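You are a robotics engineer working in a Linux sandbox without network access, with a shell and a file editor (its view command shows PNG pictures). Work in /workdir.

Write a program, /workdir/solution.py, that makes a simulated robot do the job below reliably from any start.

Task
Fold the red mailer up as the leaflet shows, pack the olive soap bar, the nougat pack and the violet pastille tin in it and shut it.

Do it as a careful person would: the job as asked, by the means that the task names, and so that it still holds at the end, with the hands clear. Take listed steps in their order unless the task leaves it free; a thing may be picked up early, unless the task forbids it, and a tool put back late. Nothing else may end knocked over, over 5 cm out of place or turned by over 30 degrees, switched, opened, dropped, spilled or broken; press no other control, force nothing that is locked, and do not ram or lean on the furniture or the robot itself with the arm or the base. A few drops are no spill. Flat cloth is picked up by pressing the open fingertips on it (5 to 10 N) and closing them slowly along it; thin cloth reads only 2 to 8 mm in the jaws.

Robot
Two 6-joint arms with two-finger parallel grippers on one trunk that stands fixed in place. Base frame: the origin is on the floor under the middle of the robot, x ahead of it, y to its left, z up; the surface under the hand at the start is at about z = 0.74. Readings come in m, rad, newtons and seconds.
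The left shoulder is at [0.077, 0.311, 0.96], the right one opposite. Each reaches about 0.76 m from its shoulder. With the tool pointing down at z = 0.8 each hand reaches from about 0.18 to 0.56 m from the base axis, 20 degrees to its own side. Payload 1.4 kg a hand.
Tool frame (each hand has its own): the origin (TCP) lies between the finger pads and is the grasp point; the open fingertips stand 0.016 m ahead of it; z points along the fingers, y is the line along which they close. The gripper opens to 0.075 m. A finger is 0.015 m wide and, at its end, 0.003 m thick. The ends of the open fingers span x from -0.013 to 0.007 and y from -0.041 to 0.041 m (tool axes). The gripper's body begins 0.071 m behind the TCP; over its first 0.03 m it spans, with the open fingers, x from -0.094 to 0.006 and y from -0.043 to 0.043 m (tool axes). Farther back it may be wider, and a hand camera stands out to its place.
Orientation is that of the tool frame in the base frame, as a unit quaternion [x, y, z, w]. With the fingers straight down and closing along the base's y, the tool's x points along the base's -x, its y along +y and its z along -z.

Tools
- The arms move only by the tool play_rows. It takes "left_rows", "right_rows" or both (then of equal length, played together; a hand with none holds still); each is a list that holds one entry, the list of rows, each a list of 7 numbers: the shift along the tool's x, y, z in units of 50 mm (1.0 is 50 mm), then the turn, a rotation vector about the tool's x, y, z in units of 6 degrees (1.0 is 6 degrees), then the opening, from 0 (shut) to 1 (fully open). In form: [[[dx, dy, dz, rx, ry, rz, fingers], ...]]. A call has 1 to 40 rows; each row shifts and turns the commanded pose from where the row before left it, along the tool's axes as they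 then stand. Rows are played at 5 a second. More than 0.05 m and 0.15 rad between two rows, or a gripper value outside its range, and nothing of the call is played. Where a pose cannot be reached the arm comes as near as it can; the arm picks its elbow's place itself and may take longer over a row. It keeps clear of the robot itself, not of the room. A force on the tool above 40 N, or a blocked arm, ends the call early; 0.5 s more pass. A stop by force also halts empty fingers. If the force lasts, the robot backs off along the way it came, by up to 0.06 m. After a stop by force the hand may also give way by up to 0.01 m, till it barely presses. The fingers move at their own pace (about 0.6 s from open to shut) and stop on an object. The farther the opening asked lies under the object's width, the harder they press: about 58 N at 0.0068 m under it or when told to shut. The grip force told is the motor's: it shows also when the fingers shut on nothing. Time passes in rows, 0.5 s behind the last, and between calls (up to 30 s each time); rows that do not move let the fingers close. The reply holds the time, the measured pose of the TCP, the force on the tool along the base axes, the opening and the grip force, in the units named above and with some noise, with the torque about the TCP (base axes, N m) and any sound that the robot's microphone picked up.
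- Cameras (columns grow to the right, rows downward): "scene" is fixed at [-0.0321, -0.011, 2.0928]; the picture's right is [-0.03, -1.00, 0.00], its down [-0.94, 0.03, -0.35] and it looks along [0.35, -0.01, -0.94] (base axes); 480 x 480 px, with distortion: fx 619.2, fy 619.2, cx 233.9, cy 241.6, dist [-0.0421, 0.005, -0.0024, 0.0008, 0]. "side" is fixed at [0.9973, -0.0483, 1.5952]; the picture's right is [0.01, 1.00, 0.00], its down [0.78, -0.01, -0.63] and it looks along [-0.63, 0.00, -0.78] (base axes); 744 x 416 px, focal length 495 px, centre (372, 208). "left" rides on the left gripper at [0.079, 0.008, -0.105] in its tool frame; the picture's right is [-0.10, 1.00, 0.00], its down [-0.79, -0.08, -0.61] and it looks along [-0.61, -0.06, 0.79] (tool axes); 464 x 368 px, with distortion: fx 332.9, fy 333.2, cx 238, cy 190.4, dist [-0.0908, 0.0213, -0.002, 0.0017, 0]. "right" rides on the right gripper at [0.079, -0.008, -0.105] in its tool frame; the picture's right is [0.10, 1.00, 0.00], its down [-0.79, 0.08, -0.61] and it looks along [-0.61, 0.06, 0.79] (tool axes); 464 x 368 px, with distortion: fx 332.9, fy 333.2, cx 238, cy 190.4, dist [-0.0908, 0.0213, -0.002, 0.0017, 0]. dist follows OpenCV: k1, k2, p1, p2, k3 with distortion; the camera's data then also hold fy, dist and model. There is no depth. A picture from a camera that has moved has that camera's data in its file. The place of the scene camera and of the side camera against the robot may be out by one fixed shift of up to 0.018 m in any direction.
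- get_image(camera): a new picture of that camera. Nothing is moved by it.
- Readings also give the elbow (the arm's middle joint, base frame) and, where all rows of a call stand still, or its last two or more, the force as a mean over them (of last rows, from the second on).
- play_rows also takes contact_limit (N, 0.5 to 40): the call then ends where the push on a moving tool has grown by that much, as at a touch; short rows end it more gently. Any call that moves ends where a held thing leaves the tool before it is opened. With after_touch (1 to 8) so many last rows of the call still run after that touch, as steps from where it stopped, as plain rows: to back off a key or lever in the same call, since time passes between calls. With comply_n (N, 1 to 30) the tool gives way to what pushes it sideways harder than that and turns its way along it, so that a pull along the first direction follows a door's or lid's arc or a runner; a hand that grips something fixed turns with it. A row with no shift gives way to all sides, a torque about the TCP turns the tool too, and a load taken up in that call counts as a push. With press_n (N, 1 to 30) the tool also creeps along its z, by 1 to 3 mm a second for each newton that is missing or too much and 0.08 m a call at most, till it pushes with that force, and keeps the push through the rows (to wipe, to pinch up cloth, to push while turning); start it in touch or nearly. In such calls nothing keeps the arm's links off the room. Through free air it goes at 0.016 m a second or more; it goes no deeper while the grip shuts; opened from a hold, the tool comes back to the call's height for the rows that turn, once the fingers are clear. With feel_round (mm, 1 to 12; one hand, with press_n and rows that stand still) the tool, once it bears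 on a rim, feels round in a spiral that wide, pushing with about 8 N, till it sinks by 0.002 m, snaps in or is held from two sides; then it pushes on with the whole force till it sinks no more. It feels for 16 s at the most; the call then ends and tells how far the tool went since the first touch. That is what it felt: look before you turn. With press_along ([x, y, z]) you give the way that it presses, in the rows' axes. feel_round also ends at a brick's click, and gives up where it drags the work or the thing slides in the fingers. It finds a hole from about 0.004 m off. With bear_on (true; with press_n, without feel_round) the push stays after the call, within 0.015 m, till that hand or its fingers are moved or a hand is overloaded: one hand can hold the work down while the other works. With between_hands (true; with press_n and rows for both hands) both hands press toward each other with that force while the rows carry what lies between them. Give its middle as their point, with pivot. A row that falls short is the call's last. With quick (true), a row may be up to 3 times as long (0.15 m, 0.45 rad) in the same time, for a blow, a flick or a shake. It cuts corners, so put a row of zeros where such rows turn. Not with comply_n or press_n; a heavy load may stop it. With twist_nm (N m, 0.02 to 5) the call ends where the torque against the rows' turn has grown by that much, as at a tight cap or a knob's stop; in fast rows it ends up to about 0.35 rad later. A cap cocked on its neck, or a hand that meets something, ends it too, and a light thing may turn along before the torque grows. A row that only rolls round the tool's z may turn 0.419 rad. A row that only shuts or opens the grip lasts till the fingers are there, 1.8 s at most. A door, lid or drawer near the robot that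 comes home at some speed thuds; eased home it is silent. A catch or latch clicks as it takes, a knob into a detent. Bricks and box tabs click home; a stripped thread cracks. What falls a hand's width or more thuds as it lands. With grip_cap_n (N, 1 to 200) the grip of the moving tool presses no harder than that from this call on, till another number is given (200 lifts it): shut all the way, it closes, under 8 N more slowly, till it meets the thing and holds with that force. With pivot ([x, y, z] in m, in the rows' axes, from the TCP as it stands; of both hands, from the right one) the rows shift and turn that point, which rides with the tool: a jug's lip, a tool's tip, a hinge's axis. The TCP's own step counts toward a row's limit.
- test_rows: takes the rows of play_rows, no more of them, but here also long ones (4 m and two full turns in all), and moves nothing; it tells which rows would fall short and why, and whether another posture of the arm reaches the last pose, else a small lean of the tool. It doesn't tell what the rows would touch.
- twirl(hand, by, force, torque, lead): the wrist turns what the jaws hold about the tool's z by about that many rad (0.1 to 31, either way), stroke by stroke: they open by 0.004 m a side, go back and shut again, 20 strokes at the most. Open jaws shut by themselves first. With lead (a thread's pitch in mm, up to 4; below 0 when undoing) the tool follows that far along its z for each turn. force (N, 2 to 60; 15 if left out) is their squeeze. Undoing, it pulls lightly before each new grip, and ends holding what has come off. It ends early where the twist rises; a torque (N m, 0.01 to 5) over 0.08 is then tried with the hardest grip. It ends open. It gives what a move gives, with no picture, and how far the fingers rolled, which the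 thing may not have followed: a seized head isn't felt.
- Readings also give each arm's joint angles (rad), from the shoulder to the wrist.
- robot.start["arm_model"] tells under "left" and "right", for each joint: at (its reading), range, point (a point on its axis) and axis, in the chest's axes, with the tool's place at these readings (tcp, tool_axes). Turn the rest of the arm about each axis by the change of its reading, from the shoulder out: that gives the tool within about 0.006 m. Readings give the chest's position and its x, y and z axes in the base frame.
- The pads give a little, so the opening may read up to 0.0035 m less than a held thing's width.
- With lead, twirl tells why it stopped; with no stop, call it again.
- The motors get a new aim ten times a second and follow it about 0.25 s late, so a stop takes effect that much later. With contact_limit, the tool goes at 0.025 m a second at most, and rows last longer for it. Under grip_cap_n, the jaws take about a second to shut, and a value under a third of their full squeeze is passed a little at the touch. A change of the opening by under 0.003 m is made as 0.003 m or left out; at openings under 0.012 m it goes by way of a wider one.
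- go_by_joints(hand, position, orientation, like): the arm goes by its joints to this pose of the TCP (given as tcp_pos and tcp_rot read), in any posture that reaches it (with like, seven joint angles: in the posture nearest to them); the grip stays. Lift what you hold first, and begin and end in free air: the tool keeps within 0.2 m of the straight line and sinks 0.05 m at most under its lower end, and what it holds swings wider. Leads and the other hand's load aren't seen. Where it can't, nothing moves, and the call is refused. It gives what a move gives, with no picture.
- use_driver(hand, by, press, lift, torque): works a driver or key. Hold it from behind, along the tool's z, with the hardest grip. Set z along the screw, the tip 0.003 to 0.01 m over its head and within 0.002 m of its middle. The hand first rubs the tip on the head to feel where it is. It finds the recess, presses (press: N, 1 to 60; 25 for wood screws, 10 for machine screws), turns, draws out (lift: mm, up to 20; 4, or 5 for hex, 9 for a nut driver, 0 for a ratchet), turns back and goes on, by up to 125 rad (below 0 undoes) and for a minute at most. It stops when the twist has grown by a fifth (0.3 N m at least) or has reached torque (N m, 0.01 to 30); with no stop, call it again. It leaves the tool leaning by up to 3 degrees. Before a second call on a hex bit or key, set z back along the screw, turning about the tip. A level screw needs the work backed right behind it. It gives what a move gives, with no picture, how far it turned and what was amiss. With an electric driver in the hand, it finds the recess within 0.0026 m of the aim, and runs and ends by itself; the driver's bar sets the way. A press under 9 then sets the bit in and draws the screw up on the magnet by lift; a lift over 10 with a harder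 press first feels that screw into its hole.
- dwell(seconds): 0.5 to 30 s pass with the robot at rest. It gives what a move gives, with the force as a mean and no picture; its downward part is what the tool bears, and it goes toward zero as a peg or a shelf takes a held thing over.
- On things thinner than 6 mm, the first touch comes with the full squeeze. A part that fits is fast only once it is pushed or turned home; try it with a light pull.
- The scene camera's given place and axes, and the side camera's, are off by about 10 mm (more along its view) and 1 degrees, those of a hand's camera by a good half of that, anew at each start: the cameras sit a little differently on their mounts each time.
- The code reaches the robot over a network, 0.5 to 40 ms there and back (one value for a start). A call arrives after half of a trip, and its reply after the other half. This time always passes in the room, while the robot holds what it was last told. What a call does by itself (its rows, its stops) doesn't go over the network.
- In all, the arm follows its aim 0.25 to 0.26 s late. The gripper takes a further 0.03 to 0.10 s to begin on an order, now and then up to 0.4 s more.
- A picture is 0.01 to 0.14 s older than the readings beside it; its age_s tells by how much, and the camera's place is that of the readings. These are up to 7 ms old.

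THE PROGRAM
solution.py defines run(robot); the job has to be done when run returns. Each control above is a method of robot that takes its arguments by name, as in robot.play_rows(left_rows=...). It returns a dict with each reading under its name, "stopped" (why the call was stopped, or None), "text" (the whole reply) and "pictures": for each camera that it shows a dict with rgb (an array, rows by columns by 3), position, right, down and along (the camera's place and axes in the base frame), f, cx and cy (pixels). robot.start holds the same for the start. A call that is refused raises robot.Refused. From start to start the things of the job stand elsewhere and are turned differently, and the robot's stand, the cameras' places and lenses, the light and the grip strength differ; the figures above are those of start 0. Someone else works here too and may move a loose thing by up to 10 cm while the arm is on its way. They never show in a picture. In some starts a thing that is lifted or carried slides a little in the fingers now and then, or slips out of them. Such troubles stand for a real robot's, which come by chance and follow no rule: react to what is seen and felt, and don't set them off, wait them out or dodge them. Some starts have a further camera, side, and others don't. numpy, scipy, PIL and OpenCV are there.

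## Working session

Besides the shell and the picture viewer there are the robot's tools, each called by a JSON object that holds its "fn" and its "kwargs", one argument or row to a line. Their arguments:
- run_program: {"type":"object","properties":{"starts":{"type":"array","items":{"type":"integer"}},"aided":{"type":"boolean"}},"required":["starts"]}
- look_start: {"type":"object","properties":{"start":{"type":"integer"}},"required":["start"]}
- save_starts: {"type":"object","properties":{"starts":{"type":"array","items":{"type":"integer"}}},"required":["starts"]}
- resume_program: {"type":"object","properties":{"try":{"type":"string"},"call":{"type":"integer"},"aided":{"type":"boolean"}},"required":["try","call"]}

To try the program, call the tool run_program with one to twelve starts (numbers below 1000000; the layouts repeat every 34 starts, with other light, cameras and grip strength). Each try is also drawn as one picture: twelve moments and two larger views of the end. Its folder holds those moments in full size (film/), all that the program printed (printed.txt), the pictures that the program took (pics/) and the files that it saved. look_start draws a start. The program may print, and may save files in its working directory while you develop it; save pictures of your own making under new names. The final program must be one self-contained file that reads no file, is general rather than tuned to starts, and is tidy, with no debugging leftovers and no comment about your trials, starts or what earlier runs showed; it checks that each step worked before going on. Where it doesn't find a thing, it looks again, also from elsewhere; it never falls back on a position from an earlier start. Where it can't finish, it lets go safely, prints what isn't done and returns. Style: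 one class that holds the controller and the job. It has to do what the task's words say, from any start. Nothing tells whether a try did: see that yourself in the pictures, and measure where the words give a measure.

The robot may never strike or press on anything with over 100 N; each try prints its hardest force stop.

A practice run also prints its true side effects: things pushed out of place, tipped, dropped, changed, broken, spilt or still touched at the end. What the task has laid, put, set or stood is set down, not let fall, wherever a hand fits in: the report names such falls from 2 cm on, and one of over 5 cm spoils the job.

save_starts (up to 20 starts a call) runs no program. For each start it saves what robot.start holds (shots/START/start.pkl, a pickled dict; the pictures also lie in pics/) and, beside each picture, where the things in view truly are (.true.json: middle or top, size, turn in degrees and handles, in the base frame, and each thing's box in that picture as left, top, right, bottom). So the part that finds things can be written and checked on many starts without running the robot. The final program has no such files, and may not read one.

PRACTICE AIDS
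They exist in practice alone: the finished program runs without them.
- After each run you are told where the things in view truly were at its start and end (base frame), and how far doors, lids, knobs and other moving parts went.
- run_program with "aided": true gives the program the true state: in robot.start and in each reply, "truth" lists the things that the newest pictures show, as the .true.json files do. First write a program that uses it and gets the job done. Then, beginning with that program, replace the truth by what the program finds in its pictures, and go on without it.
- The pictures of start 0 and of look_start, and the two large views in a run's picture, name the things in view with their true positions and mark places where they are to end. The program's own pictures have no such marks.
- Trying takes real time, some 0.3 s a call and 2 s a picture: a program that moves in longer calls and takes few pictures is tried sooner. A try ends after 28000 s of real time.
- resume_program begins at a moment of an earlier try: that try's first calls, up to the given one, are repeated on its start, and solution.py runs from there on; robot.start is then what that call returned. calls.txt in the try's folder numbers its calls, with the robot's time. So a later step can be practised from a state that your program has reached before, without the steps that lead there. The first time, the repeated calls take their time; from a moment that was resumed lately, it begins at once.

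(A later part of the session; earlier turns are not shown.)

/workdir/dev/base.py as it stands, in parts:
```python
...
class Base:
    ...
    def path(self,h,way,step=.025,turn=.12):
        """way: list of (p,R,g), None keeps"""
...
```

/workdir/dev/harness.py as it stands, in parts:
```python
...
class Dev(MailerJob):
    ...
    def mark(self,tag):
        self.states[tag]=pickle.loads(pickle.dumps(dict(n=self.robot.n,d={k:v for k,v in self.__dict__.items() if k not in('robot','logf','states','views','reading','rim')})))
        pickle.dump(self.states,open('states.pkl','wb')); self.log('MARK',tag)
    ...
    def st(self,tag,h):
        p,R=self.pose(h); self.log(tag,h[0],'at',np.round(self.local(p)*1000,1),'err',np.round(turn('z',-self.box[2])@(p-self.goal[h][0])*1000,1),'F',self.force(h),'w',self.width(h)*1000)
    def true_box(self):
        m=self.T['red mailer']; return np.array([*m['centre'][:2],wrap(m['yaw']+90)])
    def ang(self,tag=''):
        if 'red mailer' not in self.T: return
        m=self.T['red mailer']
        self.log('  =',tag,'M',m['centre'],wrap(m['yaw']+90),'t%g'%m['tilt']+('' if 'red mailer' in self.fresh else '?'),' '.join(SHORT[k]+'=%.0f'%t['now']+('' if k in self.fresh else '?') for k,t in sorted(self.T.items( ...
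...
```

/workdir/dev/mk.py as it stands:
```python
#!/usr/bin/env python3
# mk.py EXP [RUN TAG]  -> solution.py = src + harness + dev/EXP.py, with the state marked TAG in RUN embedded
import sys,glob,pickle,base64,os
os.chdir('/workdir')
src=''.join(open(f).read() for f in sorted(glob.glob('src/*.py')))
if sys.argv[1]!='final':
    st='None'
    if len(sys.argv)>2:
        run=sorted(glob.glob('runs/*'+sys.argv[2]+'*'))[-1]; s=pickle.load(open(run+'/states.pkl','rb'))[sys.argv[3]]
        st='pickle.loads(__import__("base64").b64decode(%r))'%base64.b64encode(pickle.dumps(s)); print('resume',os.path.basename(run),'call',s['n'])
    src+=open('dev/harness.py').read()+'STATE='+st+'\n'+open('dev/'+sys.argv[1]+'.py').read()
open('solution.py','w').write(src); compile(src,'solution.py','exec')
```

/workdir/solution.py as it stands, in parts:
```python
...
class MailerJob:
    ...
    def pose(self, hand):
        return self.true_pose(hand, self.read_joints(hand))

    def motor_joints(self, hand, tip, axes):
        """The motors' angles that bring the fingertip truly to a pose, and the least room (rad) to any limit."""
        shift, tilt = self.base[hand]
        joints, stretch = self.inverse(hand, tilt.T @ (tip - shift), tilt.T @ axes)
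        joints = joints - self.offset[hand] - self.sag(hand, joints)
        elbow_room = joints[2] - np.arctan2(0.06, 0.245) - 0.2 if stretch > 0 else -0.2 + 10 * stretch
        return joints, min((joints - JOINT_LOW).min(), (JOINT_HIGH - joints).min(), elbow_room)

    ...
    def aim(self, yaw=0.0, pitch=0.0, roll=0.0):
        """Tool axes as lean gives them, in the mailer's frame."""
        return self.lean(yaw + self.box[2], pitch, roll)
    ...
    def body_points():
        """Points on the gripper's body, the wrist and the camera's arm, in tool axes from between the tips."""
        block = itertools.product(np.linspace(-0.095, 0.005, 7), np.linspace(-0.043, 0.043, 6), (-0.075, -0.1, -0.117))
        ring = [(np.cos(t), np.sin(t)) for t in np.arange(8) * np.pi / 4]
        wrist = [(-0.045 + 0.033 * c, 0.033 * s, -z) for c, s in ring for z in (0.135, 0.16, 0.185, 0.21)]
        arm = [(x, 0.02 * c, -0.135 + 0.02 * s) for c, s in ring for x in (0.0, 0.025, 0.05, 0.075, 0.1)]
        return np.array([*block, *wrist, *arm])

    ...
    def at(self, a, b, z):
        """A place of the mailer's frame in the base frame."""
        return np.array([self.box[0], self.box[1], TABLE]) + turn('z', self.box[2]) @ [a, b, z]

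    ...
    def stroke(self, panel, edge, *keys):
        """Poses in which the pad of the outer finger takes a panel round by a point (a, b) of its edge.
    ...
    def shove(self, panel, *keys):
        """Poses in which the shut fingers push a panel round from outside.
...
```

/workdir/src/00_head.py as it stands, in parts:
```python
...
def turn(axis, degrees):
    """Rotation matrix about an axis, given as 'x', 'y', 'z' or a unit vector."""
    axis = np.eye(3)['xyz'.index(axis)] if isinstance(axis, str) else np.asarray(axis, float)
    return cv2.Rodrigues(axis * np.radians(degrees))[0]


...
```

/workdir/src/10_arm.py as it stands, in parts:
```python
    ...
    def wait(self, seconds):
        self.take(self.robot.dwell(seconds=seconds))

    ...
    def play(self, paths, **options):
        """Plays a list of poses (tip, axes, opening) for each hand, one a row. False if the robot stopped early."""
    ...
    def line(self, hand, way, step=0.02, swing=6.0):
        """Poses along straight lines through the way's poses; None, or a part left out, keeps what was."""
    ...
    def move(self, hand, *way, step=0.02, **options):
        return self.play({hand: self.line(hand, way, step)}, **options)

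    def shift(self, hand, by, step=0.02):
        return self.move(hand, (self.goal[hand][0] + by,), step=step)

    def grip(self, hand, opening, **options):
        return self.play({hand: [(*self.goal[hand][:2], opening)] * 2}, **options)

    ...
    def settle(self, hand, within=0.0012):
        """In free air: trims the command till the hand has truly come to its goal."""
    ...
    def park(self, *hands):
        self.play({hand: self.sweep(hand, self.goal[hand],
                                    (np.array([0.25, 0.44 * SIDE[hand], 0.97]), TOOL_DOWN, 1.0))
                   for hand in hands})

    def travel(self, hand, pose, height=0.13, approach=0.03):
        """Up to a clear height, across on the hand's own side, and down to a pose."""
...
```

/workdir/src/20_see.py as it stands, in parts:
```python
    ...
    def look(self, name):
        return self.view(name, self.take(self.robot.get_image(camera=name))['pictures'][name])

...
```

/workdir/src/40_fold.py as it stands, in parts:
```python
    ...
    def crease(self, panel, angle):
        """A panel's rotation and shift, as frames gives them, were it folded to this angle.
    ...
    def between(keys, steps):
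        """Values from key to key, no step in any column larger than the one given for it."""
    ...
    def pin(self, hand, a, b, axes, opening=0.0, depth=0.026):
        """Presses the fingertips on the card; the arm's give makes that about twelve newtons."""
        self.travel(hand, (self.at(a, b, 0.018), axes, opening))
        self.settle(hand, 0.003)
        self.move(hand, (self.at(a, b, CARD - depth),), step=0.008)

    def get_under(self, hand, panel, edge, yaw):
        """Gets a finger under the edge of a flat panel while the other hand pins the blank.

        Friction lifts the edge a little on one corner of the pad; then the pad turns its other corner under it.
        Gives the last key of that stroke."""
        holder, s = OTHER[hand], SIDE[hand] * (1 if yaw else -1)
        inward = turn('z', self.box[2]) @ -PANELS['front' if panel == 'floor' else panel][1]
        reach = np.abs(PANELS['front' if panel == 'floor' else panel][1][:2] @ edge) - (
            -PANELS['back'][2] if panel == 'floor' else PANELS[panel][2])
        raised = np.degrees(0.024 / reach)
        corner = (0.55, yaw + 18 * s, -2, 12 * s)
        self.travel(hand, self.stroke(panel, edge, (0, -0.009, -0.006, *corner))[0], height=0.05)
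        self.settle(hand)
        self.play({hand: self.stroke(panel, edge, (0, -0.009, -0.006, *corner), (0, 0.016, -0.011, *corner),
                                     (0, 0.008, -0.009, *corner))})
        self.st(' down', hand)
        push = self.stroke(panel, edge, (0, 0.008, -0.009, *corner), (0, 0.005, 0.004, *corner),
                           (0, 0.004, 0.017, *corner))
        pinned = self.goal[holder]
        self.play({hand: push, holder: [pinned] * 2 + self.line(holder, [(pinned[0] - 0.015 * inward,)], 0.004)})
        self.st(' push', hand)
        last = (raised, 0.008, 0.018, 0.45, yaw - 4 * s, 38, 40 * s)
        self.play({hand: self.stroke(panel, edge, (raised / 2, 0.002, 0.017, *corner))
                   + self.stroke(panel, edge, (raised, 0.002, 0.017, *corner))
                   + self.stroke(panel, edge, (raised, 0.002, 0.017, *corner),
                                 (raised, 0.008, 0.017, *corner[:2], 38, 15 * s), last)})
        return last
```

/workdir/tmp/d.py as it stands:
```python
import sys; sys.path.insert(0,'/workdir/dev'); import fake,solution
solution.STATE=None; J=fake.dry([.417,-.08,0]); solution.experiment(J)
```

```bash
cd /workdir; cat > tmp/reach.py <<'E'
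import sys; sys.path.insert(0,'/workdir/dev'); import fake,solution,numpy as np
from solution import *
solution.STATE=None; J=fake.dry([.417,-.08,0])
def score(h,pose):
    j,m=J.motor_joints(h,*pose[:2]); P=MailerJob.body_points()@pose[1].T+pose[0]
    d=np.linalg.norm(np.maximum(np.abs(P-[0,0,.845])-[.16,.43,.027],0),axis=1).min()
    return min(m,(d-.005)*5)
def show(name,poses,hds,xs=(.29,.32,.35,.38,.41,.44,.47),ys=(.1,.05,0,-.05,-.1,-.15,-.2)):
    print(name,' headings',hds,' y',ys)
    for x in xs:
        row=[]
        for hd in hds:
            r=''
            for y in ys:
                J.box=np.array([x,y,hd]); sc={k:score(*v) for k,v in poses().items()}; k=min(sc,key=sc.get)
                r+='#' if sc[k]>.06 else k[0]
            row.append(r)
        print('%.2f'%x,*row)
E=(-.1172,.035)
if __name__=='__main__':
  hds=(-40,-30,-20,-10,0,10,20,30,40)
  show('A',lambda:dict(corner=('left',J.stroke('floor',E,(0,0,-.01,.55,-72,-2,12))[0]),under=('left',J.stroke('floor',E,(5,.008,0,.45,-94,38,30))[0]),mid=('left',J.stroke('floor',E,(25,.008,0,.45,-90,38,42))[0]),
     inv=('left',J.stroke('floor',E,(82,.028,0,0,-90,40,8))[0]),pin=('right',(J.at(.092,0,-.02),J.aim(90,35,0)))),hds)
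  for phi in (35,45): show('B%d'%phi,lambda:dict(over=('left',J.stroke('front',E,(145,.028,0,0,-90,phi,-55))[0]),laid=('left',J.stroke('front',E,(75,.028,0,0,-90,phi,15))[0])),hds)
  show('C',lambda:{'0':('left',J.shove('back',(25,.18,.11,0,0,-68))[0]),'1':('left',J.shove('back',(90,.18,.08,0,0,-60))[0]),'2':('left',J.shove('back',(142,.17,.06,0,0,-40))[0]),'pin':('right',(J.at(0.02,-.19,-.02),J.aim(0,0,0)))},hds)
E
python3 tmp/reach.py
```

```text
A  headings (-40, -30, -20, -10, 0, 10, 20, 30, 40)  y (0.1, 0.05, 0, -0.05, -0.1, -0.15, -0.2)
0.29 muccccc umccccc mmccccc umccccc uuccccc ucccccc ccccccc ccccccc ccccccc
0.32 mucccci uuuuuuu mmuuuuu mmccccc mcccccc ucccccc ccccccc ccccccc pcccccc
0.35 uuu##ii u#####i uuuuuuu muuuuuu muuuuuc mcccccc ccccccc pcccccc ppccccc
0.38 uuu##ii u#####i ####### m#####c muuuuuc uuuuucc puuuucc ppuuccc pppmccc
0.41 uuuiiii uu###ii ######i ######c ######c p####cc pp###cc ppp#ccc ppppccc
0.44 uuiiiii uu##iii #####ii ######c p####cc pp###cc ppppccc ppppccc ppppccc
0.47 uiiiiii uuiiiii ####iii p####ii ppp##cc pppp#cc ppppccc ppppccc ppppccc
B35  headings (-40, -30, -20, -10, 0, 10, 20, 30, 40)  y (0.1, 0.05, 0, -0.05, -0.1, -0.15, -0.2)
0.29 ooooooo ooooooo ooooooo llllooo lllllll lllllll lllllll lllllll lllllll
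0.32 ooooooo ooooooo ooooooo ooooooo ######o lllllll lllllll lllllll lllllll
0.35 ooooooo ooooooo ooooooo ooooooo ooooooo ####### ####### lllllll lllllll
0.38 ooooooo ooooooo ooooooo ooooooo ooooooo o####oo ####### ####### #######
0.41 ooooooo ooooooo ooooooo ooooooo ooooooo ooooooo ######o ####### #######
0.44 ooooooo ooooooo ooooooo ooooooo ooooooo ooooooo o####oo ####### #######
0.47 ooooooo ooooooo ooooooo ooooooo ooooooo ooooooo ooooooo ######o #######
B45  headings (-40, -30, -20, -10, 0, 10, 20, 30, 40)  y (0.1, 0.05, 0, -0.05, -0.1, -0.15, -0.2)
0.29 ooooooo ooooooo ooooooo llllllo lllllll lllllll lllllll lllllll lllllll
0.32 ooooooo ooooooo ooooooo ooo##oo ####### lllllll lllllll lllllll lllllll
0.35 ooooooo ooooooo ooooooo ooooooo o###### ####### ####### lllllll lllllll
0.38 ooooooo ooooooo ooooooo ooooooo oo###oo ####### ####### ####### #######
0.41 ooooooo ooooooo ooooooo ooooooo ooooooo o###### ####### ####### #######
0.44 ooooooo ooooooo ooooooo ooooooo ooooooo oo###oo ####### ####### #######
0.47 ooooooo ooooooo ooooooo ooooooo ooooooo ooooooo ######o ####### #######
C  headings (-40, -30, -20, -10, 0, 10, 20, 30, 40)  y (0.1, 0.05, 0, -0.05, -0.1, -0.15, -0.2)
0.29 0000000 0000000 0000000 0pppppp ####### ####### ####### 2222222 2222002
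0.32 0000000 0000000 0000000 0000000 ####### ####### ####### ####### #####0#
0.35 0000000 0000000 0000000 0000000 0###### ####### ####### ####### p######
0.38 0000000 0000000 0000000 0000000 000###0 ####### ####### p###### pp#####
0.41 0000000 0000000 0000000 0000000 0000000 0###### p###### pp##### pppp###
0.44 0000000 0000000 0000000 0000000 0000000 00##### pp##### ppppppp ppppppp
0.47 0000000 0000000 0000000 0000000 0000000 0000000 ppppppp ppppppp ppppppp
```

```bash
cd /workdir
sed -i 's/last = (raised, 0.008, 0.018, 0.45, yaw - 4 \* s, 38, 40 \* s)/last = (raised, 0.008, 0.018, 0.45, yaw - 4 * s, 40, 32 * s)/; s/\*corner\[:2\], 38, 15 \* s)/*corner[:2], 40, 15 * s)/' src/40_fold.py
cat > dev/x6.py <<'E'
def sync(J):
    if not hasattr(J,'dry'):
        J.box=J.true_box()
        for k in J.fold:
            if k in J.T and k!='floor': J.fold[k]=J.T[k]['now']
def experiment(J):
    J.look('scene'); o='right'; h='left'
    J.pin(o,0.092,-.0,J.aim(90,35,6),depth=.034); J.st('hold',o); pinned=J.goal[o]
    E=(-.1172,.045)
    k=J.get_under(h,'floor',E,-90); J.st('under',h); J.ang(); J.look(h)
    K=[k,(20,.010,.014,.45,-90,40,42),(38,.020,.004,.4,-90,42,42),(48,.028,0,.25,-90,43,42),(48,.028,0,0,-90,43,42),(86,.028,0,0,-90,43,4)]
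    for i in range(len(K)-1):
        p=J.stroke('floor',E,*K[i:i+2])
        J.play({h:p,**({o:J.line(o,[pinned],.004)} if i==1 else {})}); J.st('k%d'%(i+1),h); J.ang()
    J.wait(6); J.ang(); J.mark('inv')
    J.move(o,(J.at(.11,-.05,.08),),(J.at(.12,-.18,.16),J.aim(90,10,-10))); J.park(o); J.ang('holder off')
    tip,R,_=J.goal[h]; f,og=J.crease('floor',86); rel=f.T@(tip-og)+[.054,0,0]; Rr=f.T@R; path=[]
    for t,w,dz,*box in J.between([(86,86,0,*J.box),(15,80,0,.39,-.07,15),(0,90,-.008,.39,-.07,15),(0,146,-.008,.39,-.07,15)],[4,4,.004,.01,.01,3]):
        J.box=np.array(box); f,og=J.crease('floor',t); W=turn('z',J.box[2])@turn('y',w); path.append((og+f@[-.054,0,0]+W@rel+[0,0,dz],W@Rr,0))
    J.play({h:path}); J.st('over',h); J.ang(); J.look('side'); J.wait(8); J.ang()
    J.play({h:path[-2:-15:-1]}); J.grip(h,.4); t,R,_=J.goal[h]; J.shift(h,-.05*R[:,2]); J.ang('released'); J.fold.update(back=35,front=85); sync(J); J.mark('front')
    J.pin(o,.02,-.185,J.aim(0,10,0),.85,depth=.03); J.st('hold',o)
    K=[(22,.18,.20,0,0,-68),(22,.18,.11,0,0,-68),(90,.18,.08,0,0,-60),(144,.17,.06,0,0,-42)]
    J.travel(h,J.shove('back',K[0])[0],height=.12); J.settle(h,.003)
    for i in range(3):
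        J.play({h:J.shove('back',*K[i:i+2])}); J.st('lid%d'%i,h); J.ang(); J.look('side')
    J.wait(8); J.play({h:J.shove('back',K[3],(70,.18,.09,0,0,-60),(70,.18,.2,0,0,-60))}); J.ang('released'); J.park(h); J.shift(o,[0,0,.08]); J.park(o); J.fold['back']=85; sync(J); J.ang(); J.mark('back'); J.look('scene')
E
python3 dev/mk.py x6 015_start6 cal; python3 tmp/d.py | grep = | head -30
```

```text
resume 015_start6 call 31
hold table=12 
 down table=12 
 push table=11 
under table=11 
k1 table=11 
k2 table=11 
k3 table=12 
k4 table=12 
k5 table=12 
over table=13 
```

```bash
cd /workdir && ls && wc -l src/*.py dev/*.py
```

```text
__pycache__
dev
pics
runs
shots
solution.py
src
start0
tmp
  107 src/00_head.py
  176 src/10_arm.py
   21 src/15_hand.py
  181 src/20_see.py
  135 src/30_cal.py
   94 src/40_fold.py
   76 dev/base.py
   11 dev/e1.py
   22 dev/e2.py
   14 dev/e3.py
   30 dev/e4.py
   51 dev/fake.py
   57 dev/harness.py
   39 dev/kin.py
   12 dev/mk.py
   18 dev/mont.py
    7 dev/x1.py
   15 dev/x2.py
   20 dev/x3.py
   27 dev/x4.py
   31 dev/x5.py
   27 dev/x6.py
 1171 total
```

```bash
cd /workdir && cat src/00_head.py src/10_arm.py src/15_hand.py
```

```text
"""Folds the red mailer as its leaflet shows, packs the three goods into it and shuts it.

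Places on the mailer are given in its own frame: a runs from the middle of the floor toward the lid, b to the left,
z up from the table. Angles are in degrees unless they are joint angles.
"""
import itertools
import re

import cv2
import numpy as np
from scipy.ndimage import map_coordinates
from scipy.optimize import least_squares
from scipy.spatial.transform import Rotation

TABLE = 0.74
CARD = 0.003
SIDE = {'left': 1.0, 'right': -1.0}
OTHER = {'left': 'right', 'right': 'left'}

# The arm: joint ranges, link masses (kg), and how far each joint gives under load unseen by its motor (rad per N m).
JOINT_LOW = np.array([-2.583, -1.536, 0.035, -1.536, 0.035, -2.059])
JOINT_HIGH = np.array([3.019, 2.059, 3.054, 1.536, 3.107, 2.059])
LINK_MASS = np.array([1.2, 1.0, 0.4, 0.8])
JOINT_GIVE = np.radians([0.0, 0.06, 0.1, 0.35, 0.0, 0.0])
TOOL_DOWN = np.diag([-1.0, 1.0, -1.0])
TIP = np.array([0.001, 0.0, 0.016])
WRIST_TO_TIP = np.array([0.044, 0.0, 0.1663]) + TIP
JAW = 0.075


def turn(axis, degrees):
    """Rotation matrix about an axis, given as 'x', 'y', 'z' or a unit vector."""
    axis = np.eye(3)['xyz'.index(axis)] if isinstance(axis, str) else np.asarray(axis, float)
    return cv2.Rodrigues(axis * np.radians(degrees))[0]


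def spin(vector):
    """Rotation matrix of a rotation vector."""
    return cv2.Rodrigues(np.asarray(vector, float))[0]


def spin_of(matrix):
    """Rotation vector of a rotation matrix."""
    return Rotation.from_matrix(matrix).as_rotvec()


def wrap(degrees, period=360.0):
    return (degrees + period / 2) % period - period / 2


def cutting_pattern():
    """Each panel's parent, the way (a, b) it points from its crease, the crease's place and its outline, in metres."""
    def whole(half):
        return half + [(a, -b) for a, b in reversed(half) if b]

    notch = [(-106.6, 0), (-108.3, 6), (-112.6, 9.6), (-117.2, 10.5)]
    panels = {
        'floor': (None, (0, 0), 0, whole([(-54, 93.3), (54, 93.3)])),
        'front': ('floor', (-1, 0), 54, whole(notch + [(-117.2, 90), (-54, 90)])),
        'back': ('floor', (1, 0), 54, whole([(54, 90), (117, 90)])),
        'lid': ('back', (1, 0), 117, whole([(117, 82), (221.6, 82)])),
        'flap': ('lid', (1, 0), 221.6,
                 whole([(221.6, 77.7), (259, 77.7), (270, 74.2), (277.3, 65.6), (279.5, 56.4)])),
    }
    ear = [(56.8, 90), (56.8, 136), (61, 140.1), (99.3, 140.1), (113.6, 114.8), (115.2, 90)]
    halves = {
        'front ear': ('front', 90, [(-a, b) for a, b in ear]),
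        'back ear': ('back', 90, ear),
        'outer': ('floor', 93.3, [(-55.8, 93.3), (-55.8, 157.5), (55.8, 157.5), (55.8, 93.3)]),
        'top': ('{} outer', 156.3, [(-51.8, 156.3), (-51.6, 163), (51.6, 163), (51.8, 156.3)]),
        'inner': ('{} top', 163, [(-51.6, 163), (-48.5, 223.8), (48.5, 223.8), (51.6, 163)]),
        'wing': ('lid', 82, [(118.3, 82), (119.7, 90), (124.8, 101), (134, 113.2), (148, 125.8), (164.2, 136.3),
                             (197, 136.3), (216, 82)]),
    }
    for (side, sign), (name, (parent, crease, outline)) in itertools.product(SIDE.items(), halves.items()):
        panels[f'{side} {name}'] = (parent.format(side), (0, sign), crease, [(a, sign * b) for a, b in outline])
    return {name: (parent, np.array([*way, 0.0]), crease / 1000, np.array([(a, b, 0.0) for a, b in outline]) / 1000)
            for name, (parent, way, crease, outline) in panels.items()}


PANELS = cutting_pattern()


class Unfinished(Exception):
    """A step of the job could not be made to work."""


class MailerJob:
    def __init__(self, robot):
        self.robot = robot
        self.reading = robot.start
        self.offset = {hand: np.zeros(6) for hand in SIDE}
        self.base = {hand: (np.zeros(3), np.eye(3)) for hand in SIDE}
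        self.sent = {hand: self.read_pose(hand) for hand in SIDE}
        self.trim = {hand: np.zeros(3) for hand in SIDE}
        self.goal = {hand: (*self.pose(hand), self.reading[f'{hand}_grip_width'] / JAW) for hand in SIDE}
        self.sounds = []
        self.mount = {}
        for name, picture in robot.start['pictures'].items():
            place, axes = self.stated_pose(picture)
            tip, tool = self.read_pose(name) if name in SIDE else (np.zeros(3), np.eye(3))
            self.mount[name] = (tool.T @ (place - tip), tool.T @ axes)
        self.fixed = [name for name in self.mount if name not in SIDE]
        self.box = np.zeros(3)
        self.fold = dict.fromkeys(PANELS, 0.0)
        self.rim = self.rim_points()

    # ------------------------------------------------------------------ the arms' geometry

    @staticmethod
    def forward(hand, joints):
        """Fingertip, tool axes and the places of shoulder, elbow and both wrist joints at these joint angles."""
        s = SIDE[hand]
        axes = spin([0, 0, -s * joints[0]])
        shoulder = np.array([0.06, 0.3 * s, 0.96]) + axes @ [0.02, 0, 0]
        axes = axes @ spin([0, joints[1], 0])
        elbow = shoulder + axes @ [0, 0, 0.264]
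        axes = axes @ spin([0, joints[2] - np.pi / 2, 0])
        knuckle = elbow + axes @ [0.245, 0, 0.06]
        axes = axes @ spin([0, joints[3] - np.pi / 2, 0])
        wrist = knuckle + axes @ [0, 0, -0.074]
        axes = axes @ spin([s * (joints[4] - np.pi / 2), 0, 0]) @ spin([0, 0, s * joints[5]]) @ TOOL_DOWN
        return wrist + axes @ WRIST_TO_TIP, axes, np.array([shoulder, elbow, knuckle, wrist])

    @staticmethod
    def inverse(hand, tip, axes):
        """Joint angles for a pose, and what is left of the arm's stretch (m; below zero: out of reach)."""
        s = SIDE[hand]
        wrist = tip - axes @ WRIST_TO_TIP - [0.06, 0.3 * s, 0.96]
        swing = np.arctan2(wrist[1], wrist[0])
        rest = spin([0, 0, -swing]) @ axes @ TOOL_DOWN
        pitch = np.arctan2(rest[0, 2], rest[2, 2])
        lean = -np.arcsin(np.clip(rest[1, 2], -1, 1))
        roll = np.arctan2(rest[1, 0], rest[1, 1])
        out = np.hypot(wrist[0], wrist[1]) - 0.02 + 0.074 * np.sin(pitch)
        up = wrist[2] + 0.074 * np.cos(pitch)
        upper, lower, span = 0.264, np.hypot(0.245, 0.06), np.hypot(out, up)
        bend = np.arccos(np.clip((span ** 2 - upper ** 2 - lower ** 2) / (2 * upper * lower), -1, 1))
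        lift = np.arctan2(out, up) - np.arctan2(lower * np.sin(bend), upper + lower * np.cos(bend))
        elbow = bend + np.arctan2(0.06, 0.245)
        joints = np.array([-s * swing, lift, elbow, pitch + np.pi - lift - elbow, np.pi / 2 + s * lean, s * roll])
        return joints, upper + lower - span

    def sag(self, hand, joints):
        """How far the links hang beyond their motors under their own weight."""
        _, axes, chain = self.forward(hand, joints)
        centres = np.vstack([(chain[:-1] + chain[1:]) / 2, chain[3] + axes @ [0.01, 0, 0.06]])
        outward = spin([0, 0, -SIDE[hand] * joints[0]])[:, 0]
        torque = [9.81 * LINK_MASS[i:] @ ((centres[i:] - chain[i]) @ outward) for i in range(3)]
        return JOINT_GIVE * [0, *torque, 0, 0]

    def read_joints(self, hand):
        return np.delete(self.reading[f'{hand}_joint angles'], 2)

    def read_pose(self, hand):
        """The fingertip's pose as the motors tell it."""
        return self.forward(hand, self.read_joints(hand))[:2]

    def true_pose(self, hand, joints):
        """The fingertip's true pose at these angles of the motors."""
        tip, axes, _ = self.forward(hand, joints + self.offset[hand] + self.sag(hand, joints))
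        shift, tilt = self.base[hand]
        return shift + tilt @ tip, tilt @ axes

    def pose(self, hand):
        return self.true_pose(hand, self.read_joints(hand))

    def motor_joints(self, hand, tip, axes):
        """The motors' angles that bring the fingertip truly to a pose, and the least room (rad) to any limit."""
        shift, tilt = self.base[hand]
        joints, stretch = self.inverse(hand, tilt.T @ (tip - shift), tilt.T @ axes)
        joints = joints - self.offset[hand] - self.sag(hand, joints)
        elbow_room = joints[2] - np.arctan2(0.06, 0.245) - 0.2 if stretch > 0 else -0.2 + 10 * stretch
        return joints, min((joints - JOINT_LOW).min(), (JOINT_HIGH - joints).min(), elbow_room)

    # ------------------------------------------------------------------ moving

    def take(self, reply):
        if 'left_tcp_pos' in reply:
            self.reading = reply
        self.sounds += re.findall(r'(?im)^.*(?:click|thud).*$', reply['text'])
        return reply

    def force(self, hand):
        return np.array(self.reading[f'{hand}_ft_force'])

    def width(self, hand):
        return self.reading[f'{hand}_grip_width']

    def wait(self, seconds):
        self.take(self.robot.dwell(seconds=seconds))

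    def command(self, hand, tip, axes):
        """The pose to ask of the motors so that the fingertip truly comes to this one."""
        return self.forward(hand, self.motor_joints(hand, tip + self.trim[hand], axes)[0])[:2]

    def play(self, paths, **options):
        """Plays a list of poses (tip, axes, opening) for each hand, one a row. False if the robot stopped early."""
        count = max(map(len, paths.values()))
        rows = {hand: [] for hand in paths}
        for index in range(count):
            steps = {}
            for hand, path in paths.items():
                self.goal[hand] = path[min(index, len(path) - 1)]
                (was_tip, was_axes), (tip, axes) = self.sent[hand], self.command(hand, *self.goal[hand][:2])
                steps[hand] = (was_axes.T @ (tip - axes @ TIP - was_tip + was_axes @ TIP), spin_of(was_axes.T @ axes))
                self.sent[hand] = (tip, axes)
            parts = 1 + int(max(max(np.linalg.norm(shift) / 0.048, np.linalg.norm(rotation) / 0.145)
                                for shift, rotation in steps.values()))
            for hand, (shift, rotation) in steps.items():
                rows[hand] += [[*(spin(-rotation * part / parts) @ shift / parts / 0.05).tolist(),
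                                *(np.degrees(rotation) / parts / 6).tolist(), float(np.clip(self.goal[hand][2], 0, 1))]
                               for part in range(parts)]
        for first in range(0, len(rows[hand]), 40):
            reply = self.take(self.robot.play_rows(**{f'{hand}_rows': [rows[hand][first:first + 40]] for hand in rows},
                                                   **options))
            if reply['stopped'] or 'out of reach' in reply['text']:
                for hand in rows:
                    self.sent[hand] = self.read_pose(hand)
                    self.goal[hand] = (*self.pose(hand), self.goal[hand][2])
                return False
        return True

    def line(self, hand, way, step=0.02, swing=6.0):
        """Poses along straight lines through the way's poses; None, or a part left out, keeps what was."""
        tip, axes, opening = self.goal[hand]
        path = []
        for pose in way:
            to_tip, to_axes, to_opening = (old if new is None else new
                                           for old, new in itertools.zip_longest((tip, axes, opening), pose))
            rotation = spin_of(axes.T @ to_axes)
            count = int(np.ceil(max(np.linalg.norm(to_tip - tip) / step,
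                                    np.degrees(np.linalg.norm(rotation)) / swing, 1) - 1e-6))
            path += [(tip + (to_tip - tip) * t, axes @ spin(rotation * t), opening + (to_opening - opening) * t)
                     for t in np.arange(1, count + 1) / count]
            tip, axes, opening = np.array(to_tip, float), to_axes, to_opening
        return path

    def move(self, hand, *way, step=0.02, **options):
        return self.play({hand: self.line(hand, way, step)}, **options)

    def shift(self, hand, by, step=0.02):
        return self.move(hand, (self.goal[hand][0] + by,), step=step)

    def grip(self, hand, opening, **options):
        return self.play({hand: [(*self.goal[hand][:2], opening)] * 2}, **options)

    def sweep(self, hand, start, end):
        """Poses between two, evenly in the joints, so that no joint passes its limit on the way."""
        first, last = (self.motor_joints(hand, *pose[:2])[0] for pose in (start, end))
        poses = [self.true_pose(hand, first + (last - first) * t) for t in np.linspace(0, 1, 21)]
        pace = max(max(np.linalg.norm(b[0] - a[0]) / 0.04, np.linalg.norm(spin_of(a[1].T @ b[1])) / 0.13)
                   for a, b in zip(poses, poses[1:]))
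        return [(*self.true_pose(hand, first + (last - first) * t), start[2] + (end[2] - start[2]) * t)
                for t in np.linspace(0, 1, int(20 * pace) + 2)[1:]]

    def settle(self, hand, within=0.0012):
        """In free air: trims the command till the hand has truly come to its goal."""
        for _ in range(3):
            miss = self.goal[hand][0] - self.pose(hand)[0]
            if np.linalg.norm(miss) < within or np.linalg.norm(miss) > 0.025:
                return
            self.trim[hand] = np.clip(self.trim[hand] + miss, -0.015, 0.015)
            self.play({hand: [self.goal[hand]]})

    def park(self, *hands):
        self.play({hand: self.sweep(hand, self.goal[hand],
                                    (np.array([0.25, 0.44 * SIDE[hand], 0.97]), TOOL_DOWN, 1.0))
                   for hand in hands})

    def travel(self, hand, pose, height=0.13, approach=0.03):
        """Up to a clear height, across on the hand's own side, and down to a pose."""
        tip, axes, opening = self.goal[hand]
        raised = (np.array([tip[0], tip[1], max(tip[2], TABLE + height)]), axes, opening)
        over = np.array([pose[0][0], pose[0][1], max(pose[0][2], TABLE + height)])
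        beside = (over + [0, SIDE[hand] * min(0.1, np.linalg.norm(over - raised[0]) / 2), 0], *pose[1:])
        path = self.line(hand, [raised], approach) + self.sweep(hand, raised, beside)
        self.goal[hand] = beside
        return self.play({hand: path + self.line(hand, [(over,), pose], approach)})

    def aim(self, yaw=0.0, pitch=0.0, roll=0.0):
        """Tool axes as lean gives them, in the mailer's frame."""
        return self.lean(yaw + self.box[2], pitch, roll)
    # ------------------------------------------------------------------ the hand's shape

    @staticmethod
    def finger_points(opening):
        """Points on both fingers, in tool axes from between the tips."""
        back = np.arange(0, 0.0661, 0.003)
        wide = np.interp(back, [0, 0.03, 0.048, 0.06, 0.066], [0.015, 0.036, 0.055, 0.075, 0.098])
        thick = np.interp(back, [0, 0.025, 0.05, 0.066], [0.0025, 0.007, 0.014, 0.021])
        return np.array([(0.005 - w * i, side * (opening * JAW / 2 + t * j), -s)
                         for s, w, t in zip(back, wide, thick) for i in np.linspace(0, 1, 5) for j in (0, 1)
                         for side in (-1, 1)])

    @staticmethod
    def body_points():
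        """Points on the gripper's body, the wrist and the camera's arm, in tool axes from between the tips."""
        block = itertools.product(np.linspace(-0.095, 0.005, 7), np.linspace(-0.043, 0.043, 6), (-0.075, -0.1, -0.117))
        ring = [(np.cos(t), np.sin(t)) for t in np.arange(8) * np.pi / 4]
        wrist = [(-0.045 + 0.033 * c, 0.033 * s, -z) for c, s in ring for z in (0.135, 0.16, 0.185, 0.21)]
        arm = [(x, 0.02 * c, -0.135 + 0.02 * s) for c, s in ring for x in (0.0, 0.025, 0.05, 0.075, 0.1)]
        return np.array([*block, *wrist, *arm])
```

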